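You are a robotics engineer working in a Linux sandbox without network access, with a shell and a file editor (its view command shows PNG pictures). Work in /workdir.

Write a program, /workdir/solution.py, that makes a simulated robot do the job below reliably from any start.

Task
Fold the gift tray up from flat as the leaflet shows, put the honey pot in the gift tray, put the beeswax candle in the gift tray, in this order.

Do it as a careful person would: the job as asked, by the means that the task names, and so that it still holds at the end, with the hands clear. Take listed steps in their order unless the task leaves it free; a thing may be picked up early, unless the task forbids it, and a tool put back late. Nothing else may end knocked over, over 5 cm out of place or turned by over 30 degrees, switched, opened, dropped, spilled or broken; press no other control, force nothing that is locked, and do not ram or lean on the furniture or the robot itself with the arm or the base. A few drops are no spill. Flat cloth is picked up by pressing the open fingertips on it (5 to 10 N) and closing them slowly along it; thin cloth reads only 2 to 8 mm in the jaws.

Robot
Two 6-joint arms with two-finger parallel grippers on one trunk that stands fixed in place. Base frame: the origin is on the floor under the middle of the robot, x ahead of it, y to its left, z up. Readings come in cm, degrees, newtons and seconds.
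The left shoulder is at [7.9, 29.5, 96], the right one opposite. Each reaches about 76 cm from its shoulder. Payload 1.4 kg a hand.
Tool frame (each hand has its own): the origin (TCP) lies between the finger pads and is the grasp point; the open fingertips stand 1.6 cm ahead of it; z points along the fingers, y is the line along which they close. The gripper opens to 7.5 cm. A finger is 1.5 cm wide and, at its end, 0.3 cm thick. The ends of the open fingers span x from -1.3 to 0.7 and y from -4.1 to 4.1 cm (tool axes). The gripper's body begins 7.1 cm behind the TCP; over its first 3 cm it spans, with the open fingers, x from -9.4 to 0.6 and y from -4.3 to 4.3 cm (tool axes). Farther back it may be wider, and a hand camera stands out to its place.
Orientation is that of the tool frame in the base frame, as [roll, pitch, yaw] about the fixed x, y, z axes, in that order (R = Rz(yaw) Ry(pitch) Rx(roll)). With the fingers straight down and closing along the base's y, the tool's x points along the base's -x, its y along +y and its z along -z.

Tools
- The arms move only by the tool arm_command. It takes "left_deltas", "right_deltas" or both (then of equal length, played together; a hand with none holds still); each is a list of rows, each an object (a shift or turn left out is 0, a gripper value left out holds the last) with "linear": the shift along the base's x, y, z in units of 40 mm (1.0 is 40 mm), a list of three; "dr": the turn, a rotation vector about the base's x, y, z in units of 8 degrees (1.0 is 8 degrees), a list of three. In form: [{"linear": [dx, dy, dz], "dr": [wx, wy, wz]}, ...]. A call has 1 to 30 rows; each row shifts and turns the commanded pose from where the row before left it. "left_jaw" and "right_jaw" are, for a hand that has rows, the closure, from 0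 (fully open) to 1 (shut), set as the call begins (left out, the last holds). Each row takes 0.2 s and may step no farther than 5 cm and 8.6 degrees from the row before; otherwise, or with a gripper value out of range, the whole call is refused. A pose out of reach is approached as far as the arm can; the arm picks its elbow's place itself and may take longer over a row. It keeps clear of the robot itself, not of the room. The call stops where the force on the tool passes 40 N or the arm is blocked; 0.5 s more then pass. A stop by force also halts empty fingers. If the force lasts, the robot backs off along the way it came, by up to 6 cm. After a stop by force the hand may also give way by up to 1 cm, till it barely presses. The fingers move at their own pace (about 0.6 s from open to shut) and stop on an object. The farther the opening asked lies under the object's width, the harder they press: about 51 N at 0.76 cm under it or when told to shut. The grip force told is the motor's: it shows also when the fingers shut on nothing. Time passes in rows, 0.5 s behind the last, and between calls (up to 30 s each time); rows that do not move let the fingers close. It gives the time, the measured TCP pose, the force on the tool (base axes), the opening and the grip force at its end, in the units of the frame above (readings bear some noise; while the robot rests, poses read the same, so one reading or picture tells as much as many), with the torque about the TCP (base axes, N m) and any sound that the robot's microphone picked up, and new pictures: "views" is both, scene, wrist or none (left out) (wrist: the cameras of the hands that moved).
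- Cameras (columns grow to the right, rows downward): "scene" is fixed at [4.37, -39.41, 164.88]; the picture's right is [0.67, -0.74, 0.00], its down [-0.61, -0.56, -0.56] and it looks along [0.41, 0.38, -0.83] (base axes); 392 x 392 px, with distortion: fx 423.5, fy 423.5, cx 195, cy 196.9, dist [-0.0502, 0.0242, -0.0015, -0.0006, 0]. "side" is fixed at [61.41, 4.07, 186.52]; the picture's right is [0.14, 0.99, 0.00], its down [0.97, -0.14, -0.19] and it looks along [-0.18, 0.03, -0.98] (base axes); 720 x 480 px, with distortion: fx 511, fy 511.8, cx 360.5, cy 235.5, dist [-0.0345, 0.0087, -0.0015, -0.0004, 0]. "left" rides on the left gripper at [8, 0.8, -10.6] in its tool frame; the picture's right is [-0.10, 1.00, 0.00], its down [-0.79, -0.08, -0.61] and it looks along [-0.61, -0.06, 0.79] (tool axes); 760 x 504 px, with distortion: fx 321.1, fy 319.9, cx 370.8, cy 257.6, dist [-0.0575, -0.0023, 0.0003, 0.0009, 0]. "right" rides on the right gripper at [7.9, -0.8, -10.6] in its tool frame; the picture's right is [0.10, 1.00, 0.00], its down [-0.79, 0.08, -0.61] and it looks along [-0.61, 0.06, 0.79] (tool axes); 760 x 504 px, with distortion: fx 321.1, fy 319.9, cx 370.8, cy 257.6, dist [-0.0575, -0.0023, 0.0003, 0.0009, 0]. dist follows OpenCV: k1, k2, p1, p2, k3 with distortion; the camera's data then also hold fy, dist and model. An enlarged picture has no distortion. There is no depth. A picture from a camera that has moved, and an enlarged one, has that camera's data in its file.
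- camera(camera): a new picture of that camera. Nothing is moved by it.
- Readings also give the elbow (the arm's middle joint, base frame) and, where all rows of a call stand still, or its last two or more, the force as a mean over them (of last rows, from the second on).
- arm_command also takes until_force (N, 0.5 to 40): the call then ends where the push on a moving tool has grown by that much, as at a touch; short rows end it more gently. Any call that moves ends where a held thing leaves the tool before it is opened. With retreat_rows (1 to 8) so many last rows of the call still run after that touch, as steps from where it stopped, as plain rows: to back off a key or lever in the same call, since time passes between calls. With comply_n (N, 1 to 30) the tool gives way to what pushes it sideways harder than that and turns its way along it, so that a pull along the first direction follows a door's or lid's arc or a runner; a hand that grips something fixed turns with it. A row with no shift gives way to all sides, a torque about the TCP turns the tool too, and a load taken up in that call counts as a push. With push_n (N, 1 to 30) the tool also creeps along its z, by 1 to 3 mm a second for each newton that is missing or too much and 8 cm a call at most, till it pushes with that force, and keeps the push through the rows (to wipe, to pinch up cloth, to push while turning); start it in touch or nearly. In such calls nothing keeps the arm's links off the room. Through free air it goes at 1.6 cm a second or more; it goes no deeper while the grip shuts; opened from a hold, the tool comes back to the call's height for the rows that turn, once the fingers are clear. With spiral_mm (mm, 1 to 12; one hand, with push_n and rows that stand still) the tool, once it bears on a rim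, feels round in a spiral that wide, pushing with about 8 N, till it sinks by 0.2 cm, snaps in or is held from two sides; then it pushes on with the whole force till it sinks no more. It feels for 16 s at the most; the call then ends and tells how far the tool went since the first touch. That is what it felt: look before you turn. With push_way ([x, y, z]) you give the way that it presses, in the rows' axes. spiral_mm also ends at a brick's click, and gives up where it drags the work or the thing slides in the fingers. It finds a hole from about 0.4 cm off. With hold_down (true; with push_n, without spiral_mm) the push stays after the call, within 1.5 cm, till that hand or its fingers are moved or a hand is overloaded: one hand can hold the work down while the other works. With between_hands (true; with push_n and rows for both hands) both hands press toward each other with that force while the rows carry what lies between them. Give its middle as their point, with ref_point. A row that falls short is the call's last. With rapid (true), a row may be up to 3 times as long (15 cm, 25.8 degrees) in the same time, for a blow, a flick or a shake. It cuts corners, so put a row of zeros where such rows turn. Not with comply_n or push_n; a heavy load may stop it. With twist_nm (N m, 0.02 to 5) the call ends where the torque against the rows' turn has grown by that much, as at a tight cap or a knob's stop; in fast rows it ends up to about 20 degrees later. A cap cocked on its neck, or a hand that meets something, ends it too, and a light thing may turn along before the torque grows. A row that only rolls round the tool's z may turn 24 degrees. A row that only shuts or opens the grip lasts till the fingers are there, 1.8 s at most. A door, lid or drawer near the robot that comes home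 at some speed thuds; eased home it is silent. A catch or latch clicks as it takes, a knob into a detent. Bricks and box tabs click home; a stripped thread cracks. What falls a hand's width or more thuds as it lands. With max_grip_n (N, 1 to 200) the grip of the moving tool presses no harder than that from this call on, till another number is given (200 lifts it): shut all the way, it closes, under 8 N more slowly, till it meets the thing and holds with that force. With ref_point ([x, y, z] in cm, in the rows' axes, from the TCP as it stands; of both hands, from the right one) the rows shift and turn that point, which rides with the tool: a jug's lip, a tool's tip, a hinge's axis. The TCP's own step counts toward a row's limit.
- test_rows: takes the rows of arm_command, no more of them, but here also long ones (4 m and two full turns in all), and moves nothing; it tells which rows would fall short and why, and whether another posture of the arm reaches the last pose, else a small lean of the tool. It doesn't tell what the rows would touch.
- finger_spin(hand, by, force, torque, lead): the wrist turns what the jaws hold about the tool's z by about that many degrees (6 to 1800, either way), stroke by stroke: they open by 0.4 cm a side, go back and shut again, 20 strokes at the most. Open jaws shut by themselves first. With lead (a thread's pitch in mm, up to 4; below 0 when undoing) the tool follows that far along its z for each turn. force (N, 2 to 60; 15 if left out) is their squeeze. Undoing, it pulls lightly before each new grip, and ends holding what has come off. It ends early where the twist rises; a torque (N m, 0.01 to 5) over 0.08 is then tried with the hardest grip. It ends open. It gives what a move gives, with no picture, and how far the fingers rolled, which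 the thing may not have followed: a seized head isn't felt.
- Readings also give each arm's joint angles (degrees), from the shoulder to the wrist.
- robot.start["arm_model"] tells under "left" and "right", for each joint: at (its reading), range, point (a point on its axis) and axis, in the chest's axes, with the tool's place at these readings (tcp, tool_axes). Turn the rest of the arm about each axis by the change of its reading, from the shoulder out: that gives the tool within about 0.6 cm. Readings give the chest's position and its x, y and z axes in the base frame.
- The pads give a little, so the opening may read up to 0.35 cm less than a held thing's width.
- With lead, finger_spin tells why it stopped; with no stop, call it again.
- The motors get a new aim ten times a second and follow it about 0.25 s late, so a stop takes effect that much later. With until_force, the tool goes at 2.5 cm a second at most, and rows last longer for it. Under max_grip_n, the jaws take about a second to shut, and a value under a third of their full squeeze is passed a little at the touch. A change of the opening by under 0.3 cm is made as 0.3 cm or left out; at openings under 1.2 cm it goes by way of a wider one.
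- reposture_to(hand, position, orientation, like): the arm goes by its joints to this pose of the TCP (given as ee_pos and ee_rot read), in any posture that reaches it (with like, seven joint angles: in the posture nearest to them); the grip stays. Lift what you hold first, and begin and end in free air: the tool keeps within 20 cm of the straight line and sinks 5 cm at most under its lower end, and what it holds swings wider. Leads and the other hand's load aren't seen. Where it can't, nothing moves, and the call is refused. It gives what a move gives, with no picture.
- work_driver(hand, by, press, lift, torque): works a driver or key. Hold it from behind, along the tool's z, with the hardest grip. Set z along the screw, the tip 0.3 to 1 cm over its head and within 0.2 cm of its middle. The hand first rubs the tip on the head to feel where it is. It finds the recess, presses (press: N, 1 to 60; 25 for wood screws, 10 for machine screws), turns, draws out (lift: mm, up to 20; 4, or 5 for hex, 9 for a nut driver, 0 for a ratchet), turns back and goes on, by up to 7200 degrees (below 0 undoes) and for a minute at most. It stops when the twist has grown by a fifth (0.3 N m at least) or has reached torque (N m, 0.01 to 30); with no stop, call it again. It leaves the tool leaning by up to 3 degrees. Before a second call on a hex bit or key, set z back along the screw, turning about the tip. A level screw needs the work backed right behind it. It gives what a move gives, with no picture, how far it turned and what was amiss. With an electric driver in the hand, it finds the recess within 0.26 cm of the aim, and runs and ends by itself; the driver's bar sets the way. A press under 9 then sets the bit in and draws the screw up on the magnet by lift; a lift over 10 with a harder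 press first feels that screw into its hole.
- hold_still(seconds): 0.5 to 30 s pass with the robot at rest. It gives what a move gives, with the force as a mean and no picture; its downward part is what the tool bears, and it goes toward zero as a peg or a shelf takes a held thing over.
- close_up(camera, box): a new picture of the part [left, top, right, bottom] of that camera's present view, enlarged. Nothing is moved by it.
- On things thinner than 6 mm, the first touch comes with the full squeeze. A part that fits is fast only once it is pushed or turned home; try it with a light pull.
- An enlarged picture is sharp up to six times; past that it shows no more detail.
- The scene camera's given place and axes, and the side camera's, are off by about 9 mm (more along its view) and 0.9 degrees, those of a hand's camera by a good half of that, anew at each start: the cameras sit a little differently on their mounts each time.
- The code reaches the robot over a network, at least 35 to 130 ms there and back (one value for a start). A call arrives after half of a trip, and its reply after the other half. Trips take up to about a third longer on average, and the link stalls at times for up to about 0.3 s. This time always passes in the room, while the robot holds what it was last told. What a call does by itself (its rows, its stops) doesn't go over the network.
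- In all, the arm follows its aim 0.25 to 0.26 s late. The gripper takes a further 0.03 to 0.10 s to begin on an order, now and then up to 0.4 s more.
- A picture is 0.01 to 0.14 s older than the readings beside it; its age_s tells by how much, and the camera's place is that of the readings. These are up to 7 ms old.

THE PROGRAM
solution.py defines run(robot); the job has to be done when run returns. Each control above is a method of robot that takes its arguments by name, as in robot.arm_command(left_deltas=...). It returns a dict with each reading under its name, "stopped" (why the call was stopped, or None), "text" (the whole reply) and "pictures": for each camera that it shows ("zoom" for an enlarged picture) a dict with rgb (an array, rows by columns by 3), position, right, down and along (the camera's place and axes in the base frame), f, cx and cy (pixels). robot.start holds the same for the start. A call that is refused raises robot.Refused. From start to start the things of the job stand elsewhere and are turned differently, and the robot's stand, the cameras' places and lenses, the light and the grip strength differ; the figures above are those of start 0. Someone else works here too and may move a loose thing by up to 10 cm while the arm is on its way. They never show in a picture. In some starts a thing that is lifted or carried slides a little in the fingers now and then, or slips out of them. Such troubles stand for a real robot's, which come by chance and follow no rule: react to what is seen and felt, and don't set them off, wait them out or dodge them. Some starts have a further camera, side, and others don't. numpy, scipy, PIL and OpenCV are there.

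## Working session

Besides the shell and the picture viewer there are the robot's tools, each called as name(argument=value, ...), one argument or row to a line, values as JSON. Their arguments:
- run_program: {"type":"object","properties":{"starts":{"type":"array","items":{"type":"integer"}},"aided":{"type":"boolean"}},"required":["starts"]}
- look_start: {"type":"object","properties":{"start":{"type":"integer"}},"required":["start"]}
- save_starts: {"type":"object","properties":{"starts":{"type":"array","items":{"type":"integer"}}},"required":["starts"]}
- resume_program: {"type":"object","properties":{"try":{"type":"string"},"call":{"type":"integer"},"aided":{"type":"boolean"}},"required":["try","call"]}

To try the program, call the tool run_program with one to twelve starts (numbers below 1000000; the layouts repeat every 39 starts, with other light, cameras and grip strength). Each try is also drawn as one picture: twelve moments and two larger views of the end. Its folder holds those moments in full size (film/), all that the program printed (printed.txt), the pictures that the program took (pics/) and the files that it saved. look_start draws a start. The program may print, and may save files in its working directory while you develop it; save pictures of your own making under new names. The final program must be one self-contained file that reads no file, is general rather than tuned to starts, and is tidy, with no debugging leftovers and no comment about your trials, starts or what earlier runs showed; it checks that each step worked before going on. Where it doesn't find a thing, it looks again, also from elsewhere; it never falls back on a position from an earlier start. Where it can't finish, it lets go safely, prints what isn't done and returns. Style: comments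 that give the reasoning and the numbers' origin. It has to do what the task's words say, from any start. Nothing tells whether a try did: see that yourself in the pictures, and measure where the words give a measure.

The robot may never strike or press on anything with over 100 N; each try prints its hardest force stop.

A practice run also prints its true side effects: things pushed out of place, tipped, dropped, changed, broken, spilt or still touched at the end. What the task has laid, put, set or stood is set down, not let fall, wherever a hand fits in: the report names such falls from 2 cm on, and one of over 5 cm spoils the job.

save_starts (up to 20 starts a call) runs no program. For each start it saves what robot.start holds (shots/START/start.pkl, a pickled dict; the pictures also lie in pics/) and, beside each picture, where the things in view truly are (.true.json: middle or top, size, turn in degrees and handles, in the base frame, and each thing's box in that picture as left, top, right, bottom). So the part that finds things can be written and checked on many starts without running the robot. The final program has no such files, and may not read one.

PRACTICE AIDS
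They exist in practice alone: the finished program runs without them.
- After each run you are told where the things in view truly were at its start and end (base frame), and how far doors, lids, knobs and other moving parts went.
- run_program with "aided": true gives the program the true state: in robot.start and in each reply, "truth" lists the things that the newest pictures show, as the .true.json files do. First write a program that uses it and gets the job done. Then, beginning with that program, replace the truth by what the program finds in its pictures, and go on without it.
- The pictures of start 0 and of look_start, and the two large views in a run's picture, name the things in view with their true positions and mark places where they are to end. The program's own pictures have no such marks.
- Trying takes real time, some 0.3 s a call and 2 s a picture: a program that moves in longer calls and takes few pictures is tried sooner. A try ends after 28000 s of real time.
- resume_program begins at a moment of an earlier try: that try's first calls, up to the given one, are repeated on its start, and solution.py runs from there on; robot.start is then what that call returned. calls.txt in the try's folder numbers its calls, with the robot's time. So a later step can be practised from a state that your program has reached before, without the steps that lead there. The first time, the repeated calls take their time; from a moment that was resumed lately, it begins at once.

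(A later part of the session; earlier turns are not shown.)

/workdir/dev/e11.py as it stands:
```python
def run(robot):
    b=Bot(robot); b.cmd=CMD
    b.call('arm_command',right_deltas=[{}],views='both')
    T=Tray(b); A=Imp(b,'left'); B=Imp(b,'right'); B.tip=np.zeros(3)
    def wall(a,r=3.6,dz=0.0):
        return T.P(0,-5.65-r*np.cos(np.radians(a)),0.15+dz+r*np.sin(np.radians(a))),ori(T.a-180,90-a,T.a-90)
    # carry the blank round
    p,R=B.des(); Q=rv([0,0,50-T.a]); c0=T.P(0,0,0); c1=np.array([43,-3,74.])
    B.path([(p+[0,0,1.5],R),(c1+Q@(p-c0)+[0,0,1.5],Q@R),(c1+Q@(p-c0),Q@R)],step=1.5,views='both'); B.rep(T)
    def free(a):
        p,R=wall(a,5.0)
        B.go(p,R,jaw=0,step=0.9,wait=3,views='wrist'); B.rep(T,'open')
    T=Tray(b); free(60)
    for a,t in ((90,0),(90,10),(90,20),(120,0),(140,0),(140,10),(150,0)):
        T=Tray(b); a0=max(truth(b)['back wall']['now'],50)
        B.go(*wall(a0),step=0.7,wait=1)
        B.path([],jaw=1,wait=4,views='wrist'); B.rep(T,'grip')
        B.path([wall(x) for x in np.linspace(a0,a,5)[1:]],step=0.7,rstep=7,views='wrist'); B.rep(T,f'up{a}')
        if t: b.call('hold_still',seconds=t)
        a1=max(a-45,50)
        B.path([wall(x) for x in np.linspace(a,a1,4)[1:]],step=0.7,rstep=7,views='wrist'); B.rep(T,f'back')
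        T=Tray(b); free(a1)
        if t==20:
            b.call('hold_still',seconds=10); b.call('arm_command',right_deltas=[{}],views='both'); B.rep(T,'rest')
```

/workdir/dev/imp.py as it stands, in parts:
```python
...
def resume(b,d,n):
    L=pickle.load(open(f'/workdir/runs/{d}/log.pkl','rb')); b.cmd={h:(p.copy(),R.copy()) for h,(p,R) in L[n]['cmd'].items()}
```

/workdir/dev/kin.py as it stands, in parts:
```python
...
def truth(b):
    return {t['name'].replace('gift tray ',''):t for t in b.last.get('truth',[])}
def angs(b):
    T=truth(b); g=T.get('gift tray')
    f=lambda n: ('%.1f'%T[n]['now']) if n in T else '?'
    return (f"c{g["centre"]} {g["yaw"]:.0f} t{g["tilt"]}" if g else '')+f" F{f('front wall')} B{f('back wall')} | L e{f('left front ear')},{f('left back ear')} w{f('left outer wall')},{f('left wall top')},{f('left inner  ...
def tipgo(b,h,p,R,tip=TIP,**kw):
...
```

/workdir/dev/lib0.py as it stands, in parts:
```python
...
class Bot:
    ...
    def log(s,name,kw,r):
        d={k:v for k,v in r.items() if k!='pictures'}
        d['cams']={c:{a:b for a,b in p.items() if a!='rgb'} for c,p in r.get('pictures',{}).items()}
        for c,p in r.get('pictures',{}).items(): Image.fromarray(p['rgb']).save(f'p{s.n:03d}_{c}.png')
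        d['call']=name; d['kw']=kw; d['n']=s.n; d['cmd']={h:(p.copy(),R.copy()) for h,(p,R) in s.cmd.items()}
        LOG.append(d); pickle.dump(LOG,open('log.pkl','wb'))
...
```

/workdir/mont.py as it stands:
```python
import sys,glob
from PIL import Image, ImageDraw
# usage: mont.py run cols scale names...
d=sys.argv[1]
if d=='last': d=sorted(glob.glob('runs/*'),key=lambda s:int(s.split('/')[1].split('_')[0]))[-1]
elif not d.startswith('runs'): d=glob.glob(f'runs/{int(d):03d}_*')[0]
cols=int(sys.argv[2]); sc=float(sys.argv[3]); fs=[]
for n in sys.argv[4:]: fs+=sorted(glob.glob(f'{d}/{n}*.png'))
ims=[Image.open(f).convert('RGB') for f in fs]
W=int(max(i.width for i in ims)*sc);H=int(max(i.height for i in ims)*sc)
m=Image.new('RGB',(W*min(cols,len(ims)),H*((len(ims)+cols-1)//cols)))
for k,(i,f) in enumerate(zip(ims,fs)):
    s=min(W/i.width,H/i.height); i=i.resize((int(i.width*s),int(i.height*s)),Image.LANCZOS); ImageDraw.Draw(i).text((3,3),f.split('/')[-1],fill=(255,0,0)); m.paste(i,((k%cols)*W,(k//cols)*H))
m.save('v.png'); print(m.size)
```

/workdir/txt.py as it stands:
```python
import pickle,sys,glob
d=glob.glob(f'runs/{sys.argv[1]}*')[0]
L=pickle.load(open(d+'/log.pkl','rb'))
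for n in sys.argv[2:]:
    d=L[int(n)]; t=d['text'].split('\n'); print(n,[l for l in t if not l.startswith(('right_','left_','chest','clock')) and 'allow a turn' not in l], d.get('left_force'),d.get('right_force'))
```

```bash
cd /workdir && python3 txt.py 012_start18 10 11 15 | cut -c1-900; python3 - <<'E'
import pickle,numpy as np
exec(open('/workdir/dev/lib0.py').read()); exec(open('/workdir/dev/kin.py').read())
np.set_printoptions(precision=2,suppress=True,linewidth=200)
L=pickle.load(open('/workdir/runs/012_start18/log.pkl','rb'))
print(L[11]['text'])
print(L[11]['clock']-L[10]['clock'],len(L[11]['kw']['right_deltas']))
for r in L[11]['kw']['right_deltas']: print(np.array(r['linear'])*4,np.array(r['dr'])*8)
E
```

```text
10 [] [-0.3, 0.3, -0.6] [0.4, -0.1, -2.2]
11 [] [0.4, 0.1, -0.2] [1.3, 4.3, -0.6]
15 [] [-0.1, 1.7, 11.5] [-2.9, -4.2, 1.6]
clock: 33.2
left_ee_pos: [28.17, 43.61, 99.8]
left_ee_rot: [179.5, -0.5, -179.3]
left_force: [0.4, 0.1, -0.2]
left_wrist_torque: [0.0, -0.02, 0.01]
left_finger_gap: 7.49
left_finger_force: 0.1
left_joint angles: [-26.8, 6.1, 0.0, 94.1, 80.1, 90.7, -26.1]
left_elbow: [10.3, 32.2, 122.29]
right_ee_pos: [28.21, -2.16, 83.14]
right_ee_rot: [-148.5, 0.0, -81.3]
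right_force: [1.3, 4.3, -0.6]
right_wrist_torque: [0.0, 0.1, 0.0]
right_finger_gap: 7.49
right_finger_force: 0.0
right_joint angles: [67.2, 21.9, 0.0, 121.6, 18.7, 116.5, -35.7]
right_elbow: [10.59, -19.1, 120.52]
right joints allow a turn about the tool's z of: [160.0, -20.0]
chest position: [0.01, 0.0, 96.01]
chest axes: [[1.0, 0.0, 0.0], [0.0, 1.0, 0.0], [0.0, 0.0, 1.0]]
3.200000000000003 11
[-0.94 -0.86 -0.35] [-2.88 -2.17  6.16]
[-0.39 -0.73  0.46] [-2.7  -2.3   5.67]
[-0.43 -0.7   0.45] [-2.7  -2.3   5.66]
[-0.47 -0.68  0.44] [-2.7  -2.31  5.66]
[-0.52 -0.66  0.43] [-2.69 -2.31  5.66]
[-0.56 -0.64  0.41] [-2.69 -2.31  5.66]
[-0.61 -0.63  0.4 ] [-2.69 -2.31  5.66]
[-0.66 -0.63  0.37] [-2.69 -2.31  5.66]
[-0.7  -0.63  0.35] [-2.68 -2.31  5.65]
[-0.74 -0.64  0.33] [-2.68 -2.31  5.65]
[-0.79 -0.65  0.3 ] [-2.68 -2.31  5.65]
```

```bash
cd /workdir && python3 mont.py last 2 0.9 p003_right p006_right p022_scene p001_right; python3 - <<'E'
import pickle,numpy as np
for s in range(0,39,4):
    st=pickle.load(open(f'/workdir/shots/{s}/start.pkl','rb')); print(s,st['left_ee_rot'],st['right_ee_rot'],st['left_ee_pos'],st['right_ee_pos'])
E
```

```text
(1368, 906)
0 [179.4, 0.2, 179.4] [-179.5, -0.5, 179.3] [33.43, 21.38, 98.2] [29.54, -41.32, 98.9]
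4 [-179.1, -0.3, 179.4] [179.2, -0.1, -179.3] [29.73, 15.06, 99.74] [31.33, -10.9, 95.95]
8 [-179.2, -0.2, 179.7] [-179.7, -0.8, 179.3] [30.06, 14.48, 97.91] [27.36, -45.11, 98.13]
12 [-179.9, -1.5, -179.3] [180.0, -0.5, 179.3] [25.92, 46.65, 95.77] [26.54, -46.09, 97.85]
16 [179.4, 0.4, 179.1] [-179.7, 0.7, -179.3] [29.23, 16.44, 101.55] [26.72, -6.16, 98.52]
20 [179.6, -0.4, -179.4] [-180.0, -1.3, 179.3] [23.58, 49.28, 101.57] [28.43, -43.08, 95.71]
24 [179.3, -0.4, -179.3] [179.9, -1.3, 179.4] [24.92, 48.2, 101.15] [27.21, -44.16, 95.49]
28 [180.0, -0.4, -179.2] [179.8, -1.0, 179.4] [21.41, 51.28, 98.61] [29.67, -40.17, 95.68]
32 [179.5, 0.4, 179.3] [179.9, -0.9, 179.1] [29.12, 16.7, 99.84] [28.93, -41.94, 98.14]
36 [179.7, -1.1, -179.2] [-179.9, 0.0, 179.3] [28.95, 41.86, 95.49] [22.76, -49.86, 101.15]
```

View /workdir/v.png

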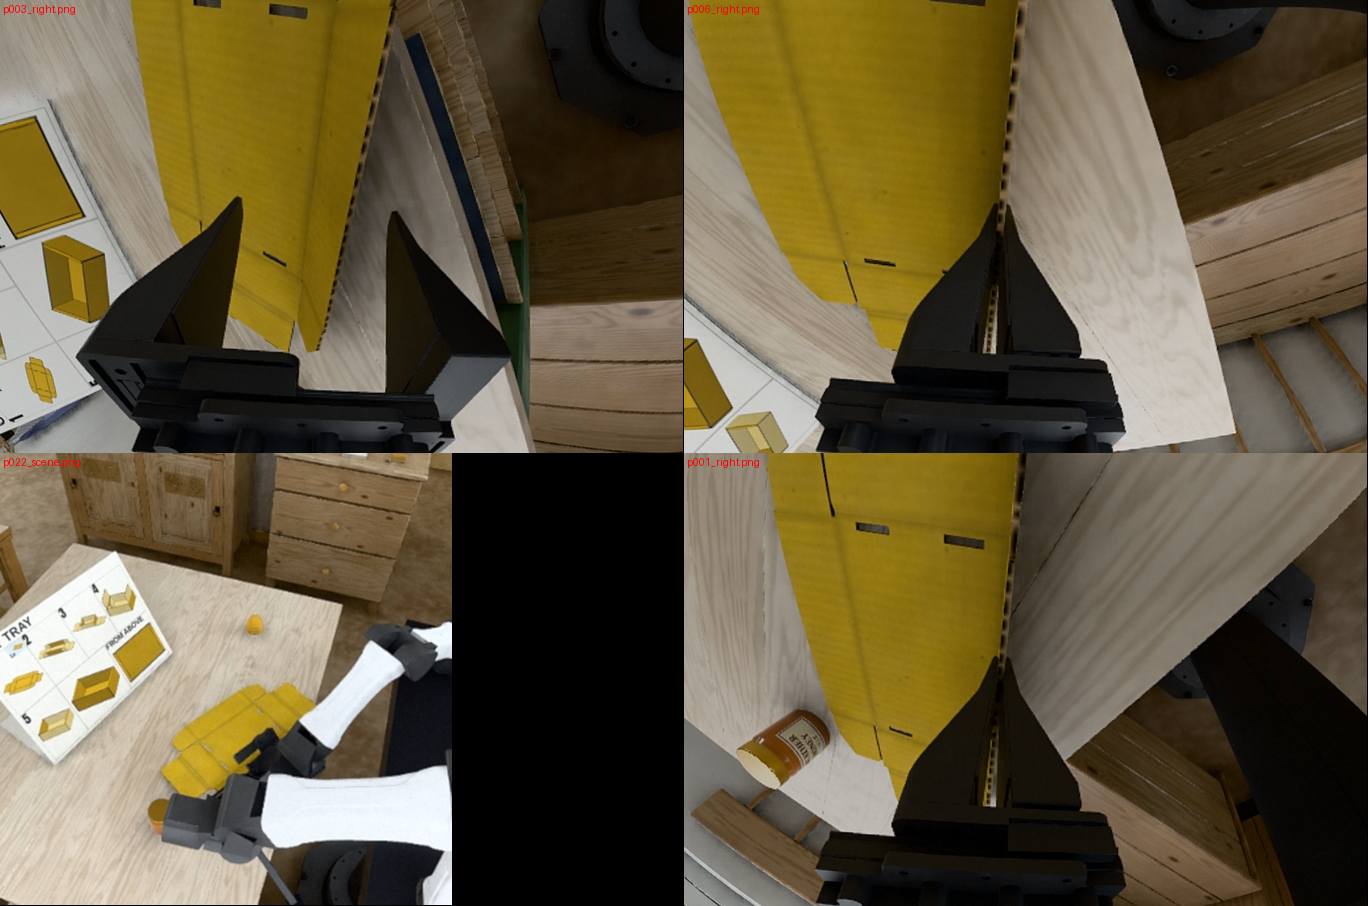

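```bash
mkdir -p /workdir/src && cd /workdir && cat > src/a_base.py <<'E'
import cv2
import numpy as np
from scipy import ndimage
from scipy.spatial.transform import Rotation

TABLE = 74.0
UP = np.array([0.0, 0.0, 1.0])


class Failed(Exception):
    """A step could not be done; the text says which."""


def sin(a):
    return np.sin(np.radians(a))


def cos(a):
    return np.cos(np.radians(a))


def unit(azimuth):
    return np.array([cos(azimuth), sin(azimuth), 0.0])


def turn(vector):
    """Rotation matrix of a rotation vector in degrees."""
    return cv2.Rodrigues(np.radians(np.asarray(vector, float)))[0]


def turn_vector(matrix):
    return Rotation.from_matrix(matrix).as_rotvec(degrees=True)


def wrap(angle, period=360.0):
    return (angle + period / 2) % period - period / 2
E
cat > src/b_model.py <<'E'


# ---------------------------------------------------------------- the tray's shape

# The blank as measured flat, in cm from the floor's middle: u runs along it, v across it.
CARD = 0.3
WALL_HINGE, WALL_EDGE = 5.65, 11.0
EAR_HINGE = 8.49
OUTER_HINGE, TOP_HINGE, INNER_HINGE, INNER_EDGE = 8.83, 14.14, 14.81, 20.0
SIGNS = (1, -1)


def make_panels():
    """name -> (parent, hinge point, hinge axis, outline, cut edges as runs of corners)."""
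    floor = [(8.8, 5.65), (-8.8, 5.65), (-8.8, -5.65), (8.8, -5.65)]
    panels = {"floor": (None, None, None, floor, [])}
    for s in SIGNS:
        wall = [(8.58, s * WALL_HINGE), (8.58, s * WALL_EDGE), (-8.58, s * WALL_EDGE), (-8.58, s * WALL_HINGE)]
        panels["wall", s] = ("floor", (0, s * WALL_HINGE), (s, 0), wall, [wall[1:3]])
        for e in SIGNS:
            ear = [(e * u, s * v) for u, v in ((8.58, 10.78), (11.3, 10.6), (13.8, 9.25), (13.8, 6.35),
                                               (13.45, 6.0), (8.58, 6.0))]
            panels["ear", e, s] = (("wall", s), (e * EAR_HINGE, 0), (0, -e), ear, [ear])
    for e in SIGNS:
        parent = "floor"
        for name, u0, u1, v0, v1 in (("outer", OUTER_HINGE, TOP_HINGE, 5.8, 5.8),
                                     ("top", TOP_HINGE, INNER_HINGE, 5.4, 5.4),
                                     ("inner", INNER_HINGE, INNER_EDGE, 5.35, 5.13)):
            box = [(e * u0, v0), (e * u1, v1), (e * u1, -v1), (e * u0, -v0)]
            cuts = [] if name == "top" else [box[:2], box[2:]]
            if name == "inner":
                cuts += [[(e * u, v0), (e * u, v1)] for u, v0, v1 in (
                    (u1, -1.8, 1.8), (u1, 4.2, 5.1), (u1, -4.2, -5.1), (20.33, 2.2, 3.8), (20.33, -2.2, -3.8))]
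            panels[name, e] = (parent, (e * u0, 0), (0, -e), box, cuts)
            parent = (name, e)
    return panels


PANELS = make_panels()
HINGES = [name for name in PANELS if name != "floor"]


def make_edge_points(spacing=0.45):
    """Points along every cut edge and floor slot: panel number, place, direction out of the card."""
    number, place, outward = [], [], []

    def add(k, a, b, inside):
        a, b = np.array(a), np.array(b)
        length = np.linalg.norm(b - a)
        normal = np.array([b[1] - a[1], a[0] - b[0]]) / length
        normal *= np.sign(normal @ (a - inside))
        count = int(length / spacing)
        for t in (np.arange(count) + 0.5) / max(count, 1):
            number.append(k)
            place.append([*(a + t * (b - a)), 0.0])
            outward.append([*normal, 0.0])

    for k, (_, _, _, outline, cuts) in enumerate(PANELS.values()):
        for run in cuts:
            for a, b in zip(run, run[1:]):
                add(k, a, b, np.mean(outline, 0))
    for e in SIGNS:
        for s in SIGNS:
            add(0, (e * 8.0, s * 1.9), (e * 8.0, s * 4.1), np.zeros(2))
            add(0, (e * 8.0, s * 1.8), (e * 8.46, s * 1.8), np.zeros(2))
            add(0, (e * 8.0, s * 4.17), (e * 8.46, s * 4.17), np.array([0, s * 9.0]))
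    return np.array(number), np.array(place), np.array(outward)


EDGE_PANEL, EDGE_PLACE, EDGE_OUT = make_edge_points()


class Tray:
    """Where the tray lies (middle, direction of u) and how far each crease is folded."""

    def __init__(self, middle, yaw, folds=None):
        self.middle = np.array([middle[0], middle[1], TABLE])
        self.yaw = yaw
        self.folds = dict(folds or dict.fromkeys(HINGES, 0.0))
        self.lean = np.eye(3)

    @property
    def u(self):
        return unit(self.yaw)

    @property
    def v(self):
        return unit(self.yaw + 90)

    def at(self, u, v, z=0.0):
        return self.middle + u * self.u + v * self.v + z * UP

    def frames(self):
        """Each panel's rotation and shift, from the flat blank's middle plane into the base frame."""
        frames = {"floor": (self.lean @ turn([0, 0, self.yaw]), self.middle + CARD / 2 * UP)}
        for name in HINGES:
            parent, point, axis = PANELS[name][:3]
            point, fold = np.array([*point, 0.0]), turn(np.array([*axis, 0.0]) * self.folds[name])
            rotation, shift = frames[parent]
            frames[name] = (rotation @ fold, shift + rotation @ (point - fold @ point))
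        return np.array([r for r, _ in frames.values()]), np.array([t for _, t in frames.values()])
E
cat > src/c_see.py <<'E'


# ---------------------------------------------------------------- seeing

class View:
    """One picture with its camera; the camera's pose may be corrected by a fit."""

    def __init__(self, picture):
        self.rgb = np.asarray(picture["rgb"])
        self.position = np.array(picture["position"], float)
        self.axes = np.array([picture["right"], picture["down"], picture["along"]], float)
        self.focal = np.array([picture["f"], picture.get("fy", picture["f"])], float)
        self.centre = np.array([picture["cx"], picture["cy"]], float)
        self.dist = picture.get("dist", [0.0] * 5)
        red, green, blue = cv2.split(cv2.GaussianBlur(self.rgb.astype(np.float32), (0, 0), 0.7))
        # Green against blue is 0.6 to 0.9 on the yellow card, lit or shaded, and under 0.35 on wood.
        self.yellow = (green - blue) / (green + blue + 16)
        dark = (np.maximum(red, green) < 62) & (self.yellow < 0.3)
        # Broad dark areas are the robot's hands; the card's dark cut edges are too thin to count.
        self.hidden = cv2.dilate(cv2.morphologyEx(dark.astype(np.uint8), cv2.MORPH_OPEN, np.ones((9, 9))),
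                                 np.ones((7, 7))).astype(np.float32)

    def project(self, points):
        local = (np.asarray(points, float) - self.position) @ self.axes.T
        depth = np.maximum(local[..., 2], 1e-3)
        x, y = local[..., 0] / depth, local[..., 1] / depth
        k1, k2, p1, p2, k3 = self.dist
        r = np.minimum(x * x + y * y, 3.0)
        gain = 1 + k1 * r + k2 * r * r + k3 * r ** 3
        bent = np.stack([x * gain + 2 * p1 * x * y + p2 * (r + 2 * x * x),
                         y * gain + p1 * (r + 2 * y * y) + 2 * p2 * x * y], -1)
        return np.clip(bent * self.focal + self.centre, -1e4, 1e4)

    def sample(self, image, pixels, outside=0.0):
        pixels = pixels.astype(np.float32)
        return cv2.remap(image, pixels[..., 0], pixels[..., 1], cv2.INTER_LINEAR,
                         borderMode=cv2.BORDER_CONSTANT, borderValue=outside)


def face_edges(tray, eye):
    """Edge points on the faces that are turned to the eye, and their outward directions."""
    rotations, shifts = tray.frames()
    rotation = rotations[EDGE_PANEL]
    points = np.einsum("nij,nj->ni", rotation, EDGE_PLACE) + shifts[EDGE_PANEL]
    normal = rotation[:, :, 2]
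    side = np.sign(np.einsum("ni,ni->n", eye - points, normal))
    return points + normal * side[:, None] * CARD / 2, np.einsum("nij,nj->ni", rotation, EDGE_OUT)


def covered(tray, eye, points, own=None):
    """Whether a panel (other than each point's own) lies between the eye and the points."""
    hit = np.zeros(len(points), bool)
    for k, (rotation, shift, panel) in enumerate(zip(*tray.frames(), PANELS.values())):
        a, b = (eye - shift) @ rotation, (points - shift) @ rotation
        t = a[2] / np.where(abs(a[2] - b[:, 2]) < 1e-9, 1e-9, a[2] - b[:, 2])
        cross = a[:2] + t[:, None] * (b[:, :2] - a[:2])
        outline = np.array(panel[3])
        edge = np.roll(outline, -1, 0) - outline
        offset = cross[:, None] - outline
        area = edge[:, 0] * offset[..., 1] - edge[:, 1] * offset[..., 0]
        inside = (area >= 0).all(1) | (area <= 0).all(1)
        hit |= inside & (t > 0) & (t < 1) & (True if own is None else own != k)
    return hit


def match_edges(view, tray, reach):
    """Looks across each visible model edge, up to reach pixels, for where the yellow ends.

    Returns which points were looked at, which were found, where, and the direction looked along.
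    """
    points, outward = face_edges(tray, view.position)
    pixels = view.project(points)
    across = view.project(points + 0.05 * outward) - pixels
    along = view.project(points + 0.05 * np.cross(tray.frames()[0][EDGE_PANEL][:, :, 2], outward)) - pixels
    normal = along[:, ::-1] * [1, -1] / (np.linalg.norm(along, axis=1, keepdims=True) + 1e-9)
    spread = np.einsum("ni,ni->n", normal, across)
    normal *= np.sign(spread)[:, None]
    # A face seen nearly edge-on (under 2.5 px per cm) shows too little yellow. An edge with more
    # card behind it shows only where its brown cut face is turned to the camera.
    to_eye = view.position - points
    to_eye /= np.linalg.norm(to_eye, axis=1, keepdims=True)
    behind = covered(tray, view.position, view.position + 3 * (points + 0.3 * outward - view.position), EDGE_PANEL)
    usable = (abs(spread) > 0.125) & ~covered(tray, view.position, points - 0.15 * outward, EDGE_PANEL)
    usable &= ~behind | (np.einsum("ni,ni->n", outward, to_eye) > 0.3) | (EDGE_PANEL == 0)
    usable &= view.sample(view.hidden, pixels[None], 1.0)[0] < 0.5
    steps = np.arange(-reach - 3, reach + 4)
    line = pixels[:, None] + steps[None, :, None] * normal[:, None]
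    profile = view.sample(view.yellow, line)
    inner = (profile[:, :-6] + profile[:, 1:-5] + profile[:, 2:-4]) / 3
    drop = inner - (profile[:, 4:-2] + profile[:, 5:-1]) / 2
    drop[(inner < 0.45) | (view.sample(view.hidden, line, 1.0)[:, 3:-3] > 0.5)] = 0
    weight = np.minimum(drop, 0.35) * np.exp(-0.5 * (steps[3:-3] / reach) ** 2) + 0.1 * drop
    peak = (drop >= np.roll(drop, 1, 1)) & (drop >= np.roll(drop, -1, 1))
    peak[:, [0, -1]] = False
    best = np.argmax(weight * peak, 1)
    rows = np.arange(len(best))
    found = usable & peak[rows, best] & (drop[rows, best] > 0.17)
    before, here, after = (drop[rows, np.clip(best + k, 0, 2 * reach)] for k in (-1, 0, 1))
    fine = np.clip(0.5 * (before - after) / np.minimum(before - 2 * here + after, -1e-6), -0.5, 0.5)
    return usable, found, pixels + (best - reach + fine)[:, None] * normal, normal
E
cat > dev/tfit.py <<'E'
import pickle,sys,glob,copy
from PIL import Image
for n in ('a_base','b_model','c_see'): exec(open(f'/workdir/src/{n}.py').read())
np.set_printoptions(precision=2,suppress=True,linewidth=200)
TN={('wall',-1):'front wall',('wall',1):'back wall'}
for e,en in((-1,'left'),(1,'right')):
    for s,sn in((-1,'front'),(1,'back')): TN['ear',e,s]=f'{en} {sn} ear'
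    TN['outer',e]=f'{en} outer wall'; TN['top',e]=f'{en} wall top'; TN['inner',e]=f'{en} inner wall'
def true_tray(truth,folds=None):
    T={t['name'].replace('gift tray ',''):t for t in truth}; g=T['gift tray']
    tr=Tray(g['centre'],g['yaw'],folds); tr.middle[2]=g['centre'][2]-0.15 if g['centre'][2]>74.25 else 74
    for h,n in TN.items():
        if n in T: tr.folds[h]=T[n]['now']
    A=[];B=[]
    for h,n in TN.items():
        if n in T and PANELS[h][0]=='floor': A.append(PANELS[h][1]); B.append(T[n]['pivot'][:2])
    if len(A)>=3:
        A=np.array(A,float);B=np.array(B); a=A-A.mean(0); b=B-B.mean(0)
        y=np.degrees(np.arctan2((a[:,0]*b[:,1]-a[:,1]*b[:,0]).sum(),(a*b).sum()))
        tr.yaw+=np.clip(wrap(y-tr.yaw),-.5,.5)
    return tr
def draw(view,tray,reach=4):
    im=view.rgb.copy(); us,fo,px,nm=match_edges(view,tray,reach)
    P=view.project(face_edges(tray,view.position)[0])
    for p,u,f in zip(P,us,fo):
        if u: cv2.circle(im,(int(round(p[0])),int(round(p[1]))),1,(0,255,0) if f else (255,0,0),-1)
    return im
E
cat > t.py <<'E'
exec(open('dev/tfit.py').read())
def camfit(v,tr):
    p0,A0=v.position.copy(),v.axes.copy(); x=np.zeros(6); piv=p0+13*A0[2]
    def put(x):
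        R=turn(x[3:]); v.position=piv+R@(p0-piv)+x[:3]; v.axes=A0@R.T
    for reach in (30,30,20,12,8,5,4):
        put(x); us,fo,px,nm=match_edges(v,tr,reach); P=face_edges(tr,v.position)[0][fo]
        def res(x): put(x); return np.einsum('ni,ni->n',v.project(P)-px[fo],nm[fo])
        for it in range(3):
            r=res(x); J=np.array([(res(x+1e-3*e)-r)/1e-3 for e in np.eye(6)]).T
            w=1/(1+(r/(reach/4))**2); W=np.diag(1/np.array([1,1,1,4,4,4.])**2)*4
            x=x-np.linalg.solve(J.T@(J*w[:,None])+W,J.T@(w*r)+W@x)
    r=res(x); return x,us.sum(),fo.sum(),np.median(abs(r))
ims=[]
for d,ns in (('012_start18',(0,3,6,10,16)),('016_start18',(3,8,14,22)),('009_start26',(0,)),('009_start33',(0,))):
    L=pickle.load(open(f'runs/{d}/log.pkl','rb'))
    for n in ns:
        for c in ('left','right'):
            if c not in L[n]['cams']: continue
            pic=dict(L[n]['cams'][c]); pic['rgb']=np.array(Image.open(f'runs/{d}/p{n:03d}_{c}.png'))
            v=View(pic); tr=true_tray(L[n]['truth']); print(d,n,c,*camfit(v,tr)); ims.append(draw(v,tr))
m=np.vstack([np.hstack([ims[i] for i in r]) for r in ((2,4),(5,6))]); Image.fromarray(m).save('v.png')
E
python3 t.py
```

```text
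012_start18 0 left [-0.24  0.15  0.52 -2.48 -1.3  -3.89] 269 235 0.3779665321801573
012_start18 0 right [-0.7   0.89  0.22  1.08  1.17  2.89] 236 182 0.28520928683687996
012_start18 3 right [-0.29  0.04 -0.08 -2.23  0.41  3.06] 170 144 0.38799814792692766
012_start18 6 right [-0.05 -0.3  -0.19 -2.81  0.26  2.85] 168 140 0.39737099275301346
012_start18 10 right [-0.17 -0.25 -0.66 -3.12  0.12  2.91] 189 143 0.4158121520707922
012_start18 16 right [ 0.15 -0.82 -0.57 -3.82 -0.71  2.7 ] 143 102 0.2567491386842904
016_start18 3 right [ 0.11 -0.31 -0.25 -2.89  1.32  2.51] 168 137 0.4003505009674325
016_start18 8 right [ 0.96  0.38 -0.79 -4.58  1.4   1.4 ] 164 118 0.4657990325164996
016_start18 14 right [ 0.94 -0.13 -1.22 -4.38  0.05  2.48] 130 95 0.30198672977229424
016_start18 22 right [ 1.11 -0.02 -1.27 -4.5   0.    2.2 ] 123 89 0.37968965322019177
009_start26 0 left [ 0.35  0.53  0.37  2.38 -0.39 -2.27] 263 248 0.3736872040292483
009_start26 0 right [-0.33 -0.74  0.06 -2.   -2.82  1.57] 188 159 0.19854535685237212
009_start33 0 left [-0.86  0.63  0.71  0.04 -1.06 -0.47] 278 255 0.3655082594454973
009_start33 0 right [ 0.21 -0.29 -0.27  0.06  0.96  0.19] 269 237 0.36097983485933877
```

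View /workdir/v.png

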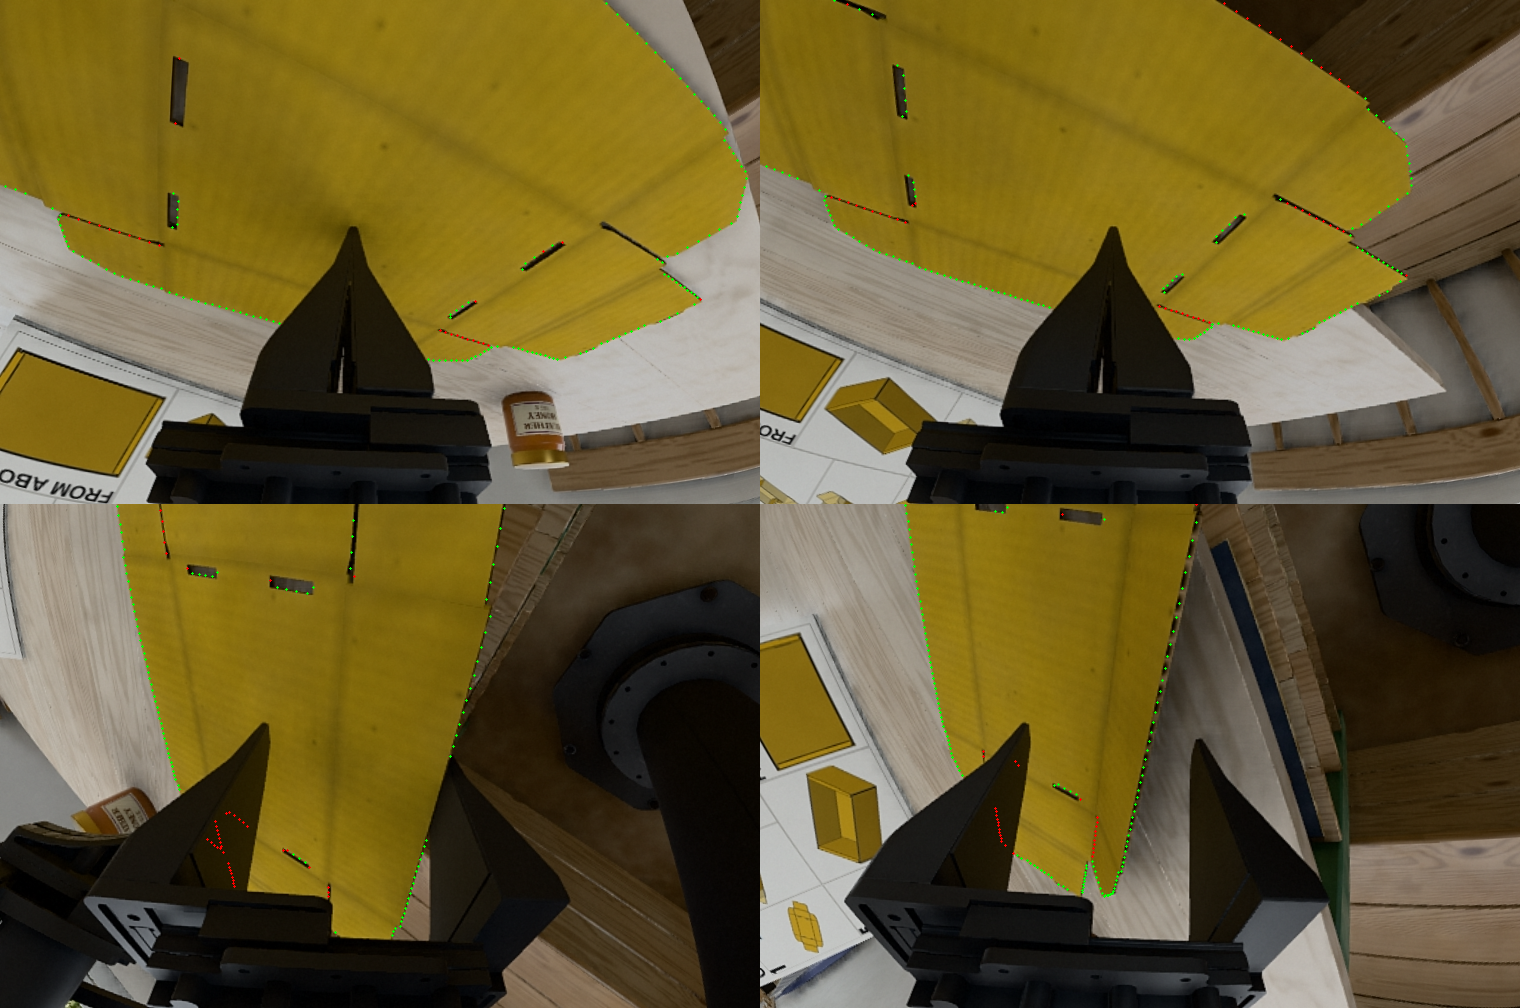

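```bash
cd /workdir; ls; ls src dev; wc -l src/* dev/*; cat src/a_base.py src/b_model.py
```

```text
dev
edges.py
geo.py
last.sh
m_scene.png
m_side.png
mk.py
mont.py
out.txt
pics
rect.png
rect.py
runs
shots
solution.py
src
start0
summ.py
t.py
txt.py
v.png
dev:
cam.py
e1.py
e10.py
e11.py
e2.py
e3.py
e4.py
e5.py
e6.py
e7.py
e8.py
e9.py
imp.py
kin.py
lib0.py
tfit.py

src:
a_base.py
b_model.py
c_see.py
   36 src/a_base.py
  101 src/b_model.py
  100 src/c_see.py
   12 dev/cam.py
   29 dev/e1.py
   20 dev/e10.py
   24 dev/e11.py
   21 dev/e2.py
   23 dev/e3.py
   31 dev/e4.py
   23 dev/e5.py
   27 dev/e6.py
   27 dev/e7.py
   31 dev/e8.py
   20 dev/e9.py
   59 dev/imp.py
   44 dev/kin.py
   46 dev/lib0.py
   27 dev/tfit.py
  701 total
import cv2
import numpy as np
from scipy import ndimage
from scipy.spatial.transform import Rotation

TABLE = 74.0
UP = np.array([0.0, 0.0, 1.0])


class Failed(Exception):
    """A step could not be done; the text says which."""


def sin(a):
    return np.sin(np.radians(a))


def cos(a):
    return np.cos(np.radians(a))


def unit(azimuth):
    return np.array([cos(azimuth), sin(azimuth), 0.0])


def turn(vector):
    """Rotation matrix of a rotation vector in degrees."""
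    return cv2.Rodrigues(np.radians(np.asarray(vector, float)))[0]


def turn_vector(matrix):
    return Rotation.from_matrix(matrix).as_rotvec(degrees=True)


def wrap(angle, period=360.0):
    return (angle + period / 2) % period - period / 2


# ---------------------------------------------------------------- the tray's shape

# The blank as measured flat, in cm from the floor's middle: u runs along it, v across it.
CARD = 0.3
WALL_HINGE, WALL_EDGE = 5.65, 11.0
EAR_HINGE = 8.49
OUTER_HINGE, TOP_HINGE, INNER_HINGE, INNER_EDGE = 8.83, 14.14, 14.81, 20.0
SIGNS = (1, -1)


def make_panels():
    """name -> (parent, hinge point, hinge axis, outline, cut edges as runs of corners)."""
    floor = [(8.8, 5.65), (-8.8, 5.65), (-8.8, -5.65), (8.8, -5.65)]
    panels = {"floor": (None, None, None, floor, [])}
    for s in SIGNS:
        wall = [(8.58, s * WALL_HINGE), (8.58, s * WALL_EDGE), (-8.58, s * WALL_EDGE), (-8.58, s * WALL_HINGE)]
        panels["wall", s] = ("floor", (0, s * WALL_HINGE), (s, 0), wall, [wall[1:3]])
        for e in SIGNS:
            ear = [(e * u, s * v) for u, v in ((8.58, 10.78), (11.3, 10.6), (13.8, 9.25), (13.8, 6.35),
                                               (13.45, 6.0), (8.58, 6.0))]
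            panels["ear", e, s] = (("wall", s), (e * EAR_HINGE, 0), (0, -e), ear, [ear])
    for e in SIGNS:
        parent = "floor"
        for name, u0, u1, v0, v1 in (("outer", OUTER_HINGE, TOP_HINGE, 5.8, 5.8),
                                     ("top", TOP_HINGE, INNER_HINGE, 5.4, 5.4),
                                     ("inner", INNER_HINGE, INNER_EDGE, 5.35, 5.13)):
            box = [(e * u0, v0), (e * u1, v1), (e * u1, -v1), (e * u0, -v0)]
            cuts = [] if name == "top" else [box[:2], box[2:]]
            if name == "inner":
                cuts += [[(e * u, v0), (e * u, v1)] for u, v0, v1 in (
                    (u1, -1.8, 1.8), (u1, 4.2, 5.1), (u1, -4.2, -5.1), (20.33, 2.2, 3.8), (20.33, -2.2, -3.8))]
            panels[name, e] = (parent, (e * u0, 0), (0, -e), box, cuts)
            parent = (name, e)
    return panels


PANELS = make_panels()
HINGES = [name for name in PANELS if name != "floor"]


def make_edge_points(spacing=0.45):
    """Points along every cut edge and floor slot: panel number, place, direction out of the card."""
    number, place, outward = [], [], []

    def add(k, a, b, inside):
        a, b = np.array(a), np.array(b)
        length = np.linalg.norm(b - a)
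        normal = np.array([b[1] - a[1], a[0] - b[0]]) / length
        normal *= np.sign(normal @ (a - inside))
        count = int(length / spacing)
        for t in (np.arange(count) + 0.5) / max(count, 1):
            number.append(k)
            place.append([*(a + t * (b - a)), 0.0])
            outward.append([*normal, 0.0])

    for k, (_, _, _, outline, cuts) in enumerate(PANELS.values()):
        for run in cuts:
            for a, b in zip(run, run[1:]):
                add(k, a, b, np.mean(outline, 0))
    for e in SIGNS:
        for s in SIGNS:
            add(0, (e * 8.0, s * 1.9), (e * 8.0, s * 4.1), np.zeros(2))
            add(0, (e * 8.0, s * 1.8), (e * 8.46, s * 1.8), np.zeros(2))
            add(0, (e * 8.0, s * 4.17), (e * 8.46, s * 4.17), np.array([0, s * 9.0]))
    return np.array(number), np.array(place), np.array(outward)


EDGE_PANEL, EDGE_PLACE, EDGE_OUT = make_edge_points()


class Tray:
    """Where the tray lies (middle, direction of u) and how far each crease is folded."""

    def __init__(self, middle, yaw, folds=None):
        self.middle = np.array([middle[0], middle[1], TABLE])
        self.yaw = yaw
        self.folds = dict(folds or dict.fromkeys(HINGES, 0.0))
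        self.lean = np.eye(3)

    @property
    def u(self):
        return unit(self.yaw)

    @property
    def v(self):
        return unit(self.yaw + 90)

    def at(self, u, v, z=0.0):
        return self.middle + u * self.u + v * self.v + z * UP

    def frames(self):
        """Each panel's rotation and shift, from the flat blank's middle plane into the base frame."""
        frames = {"floor": (self.lean @ turn([0, 0, self.yaw]), self.middle + CARD / 2 * UP)}
        for name in HINGES:
            parent, point, axis = PANELS[name][:3]
            point, fold = np.array([*point, 0.0]), turn(np.array([*axis, 0.0]) * self.folds[name])
            rotation, shift = frames[parent]
            frames[name] = (rotation @ fold, shift + rotation @ (point - fold @ point))
        return np.array([r for r, _ in frames.values()]), np.array([t for _, t in frames.values()])
```

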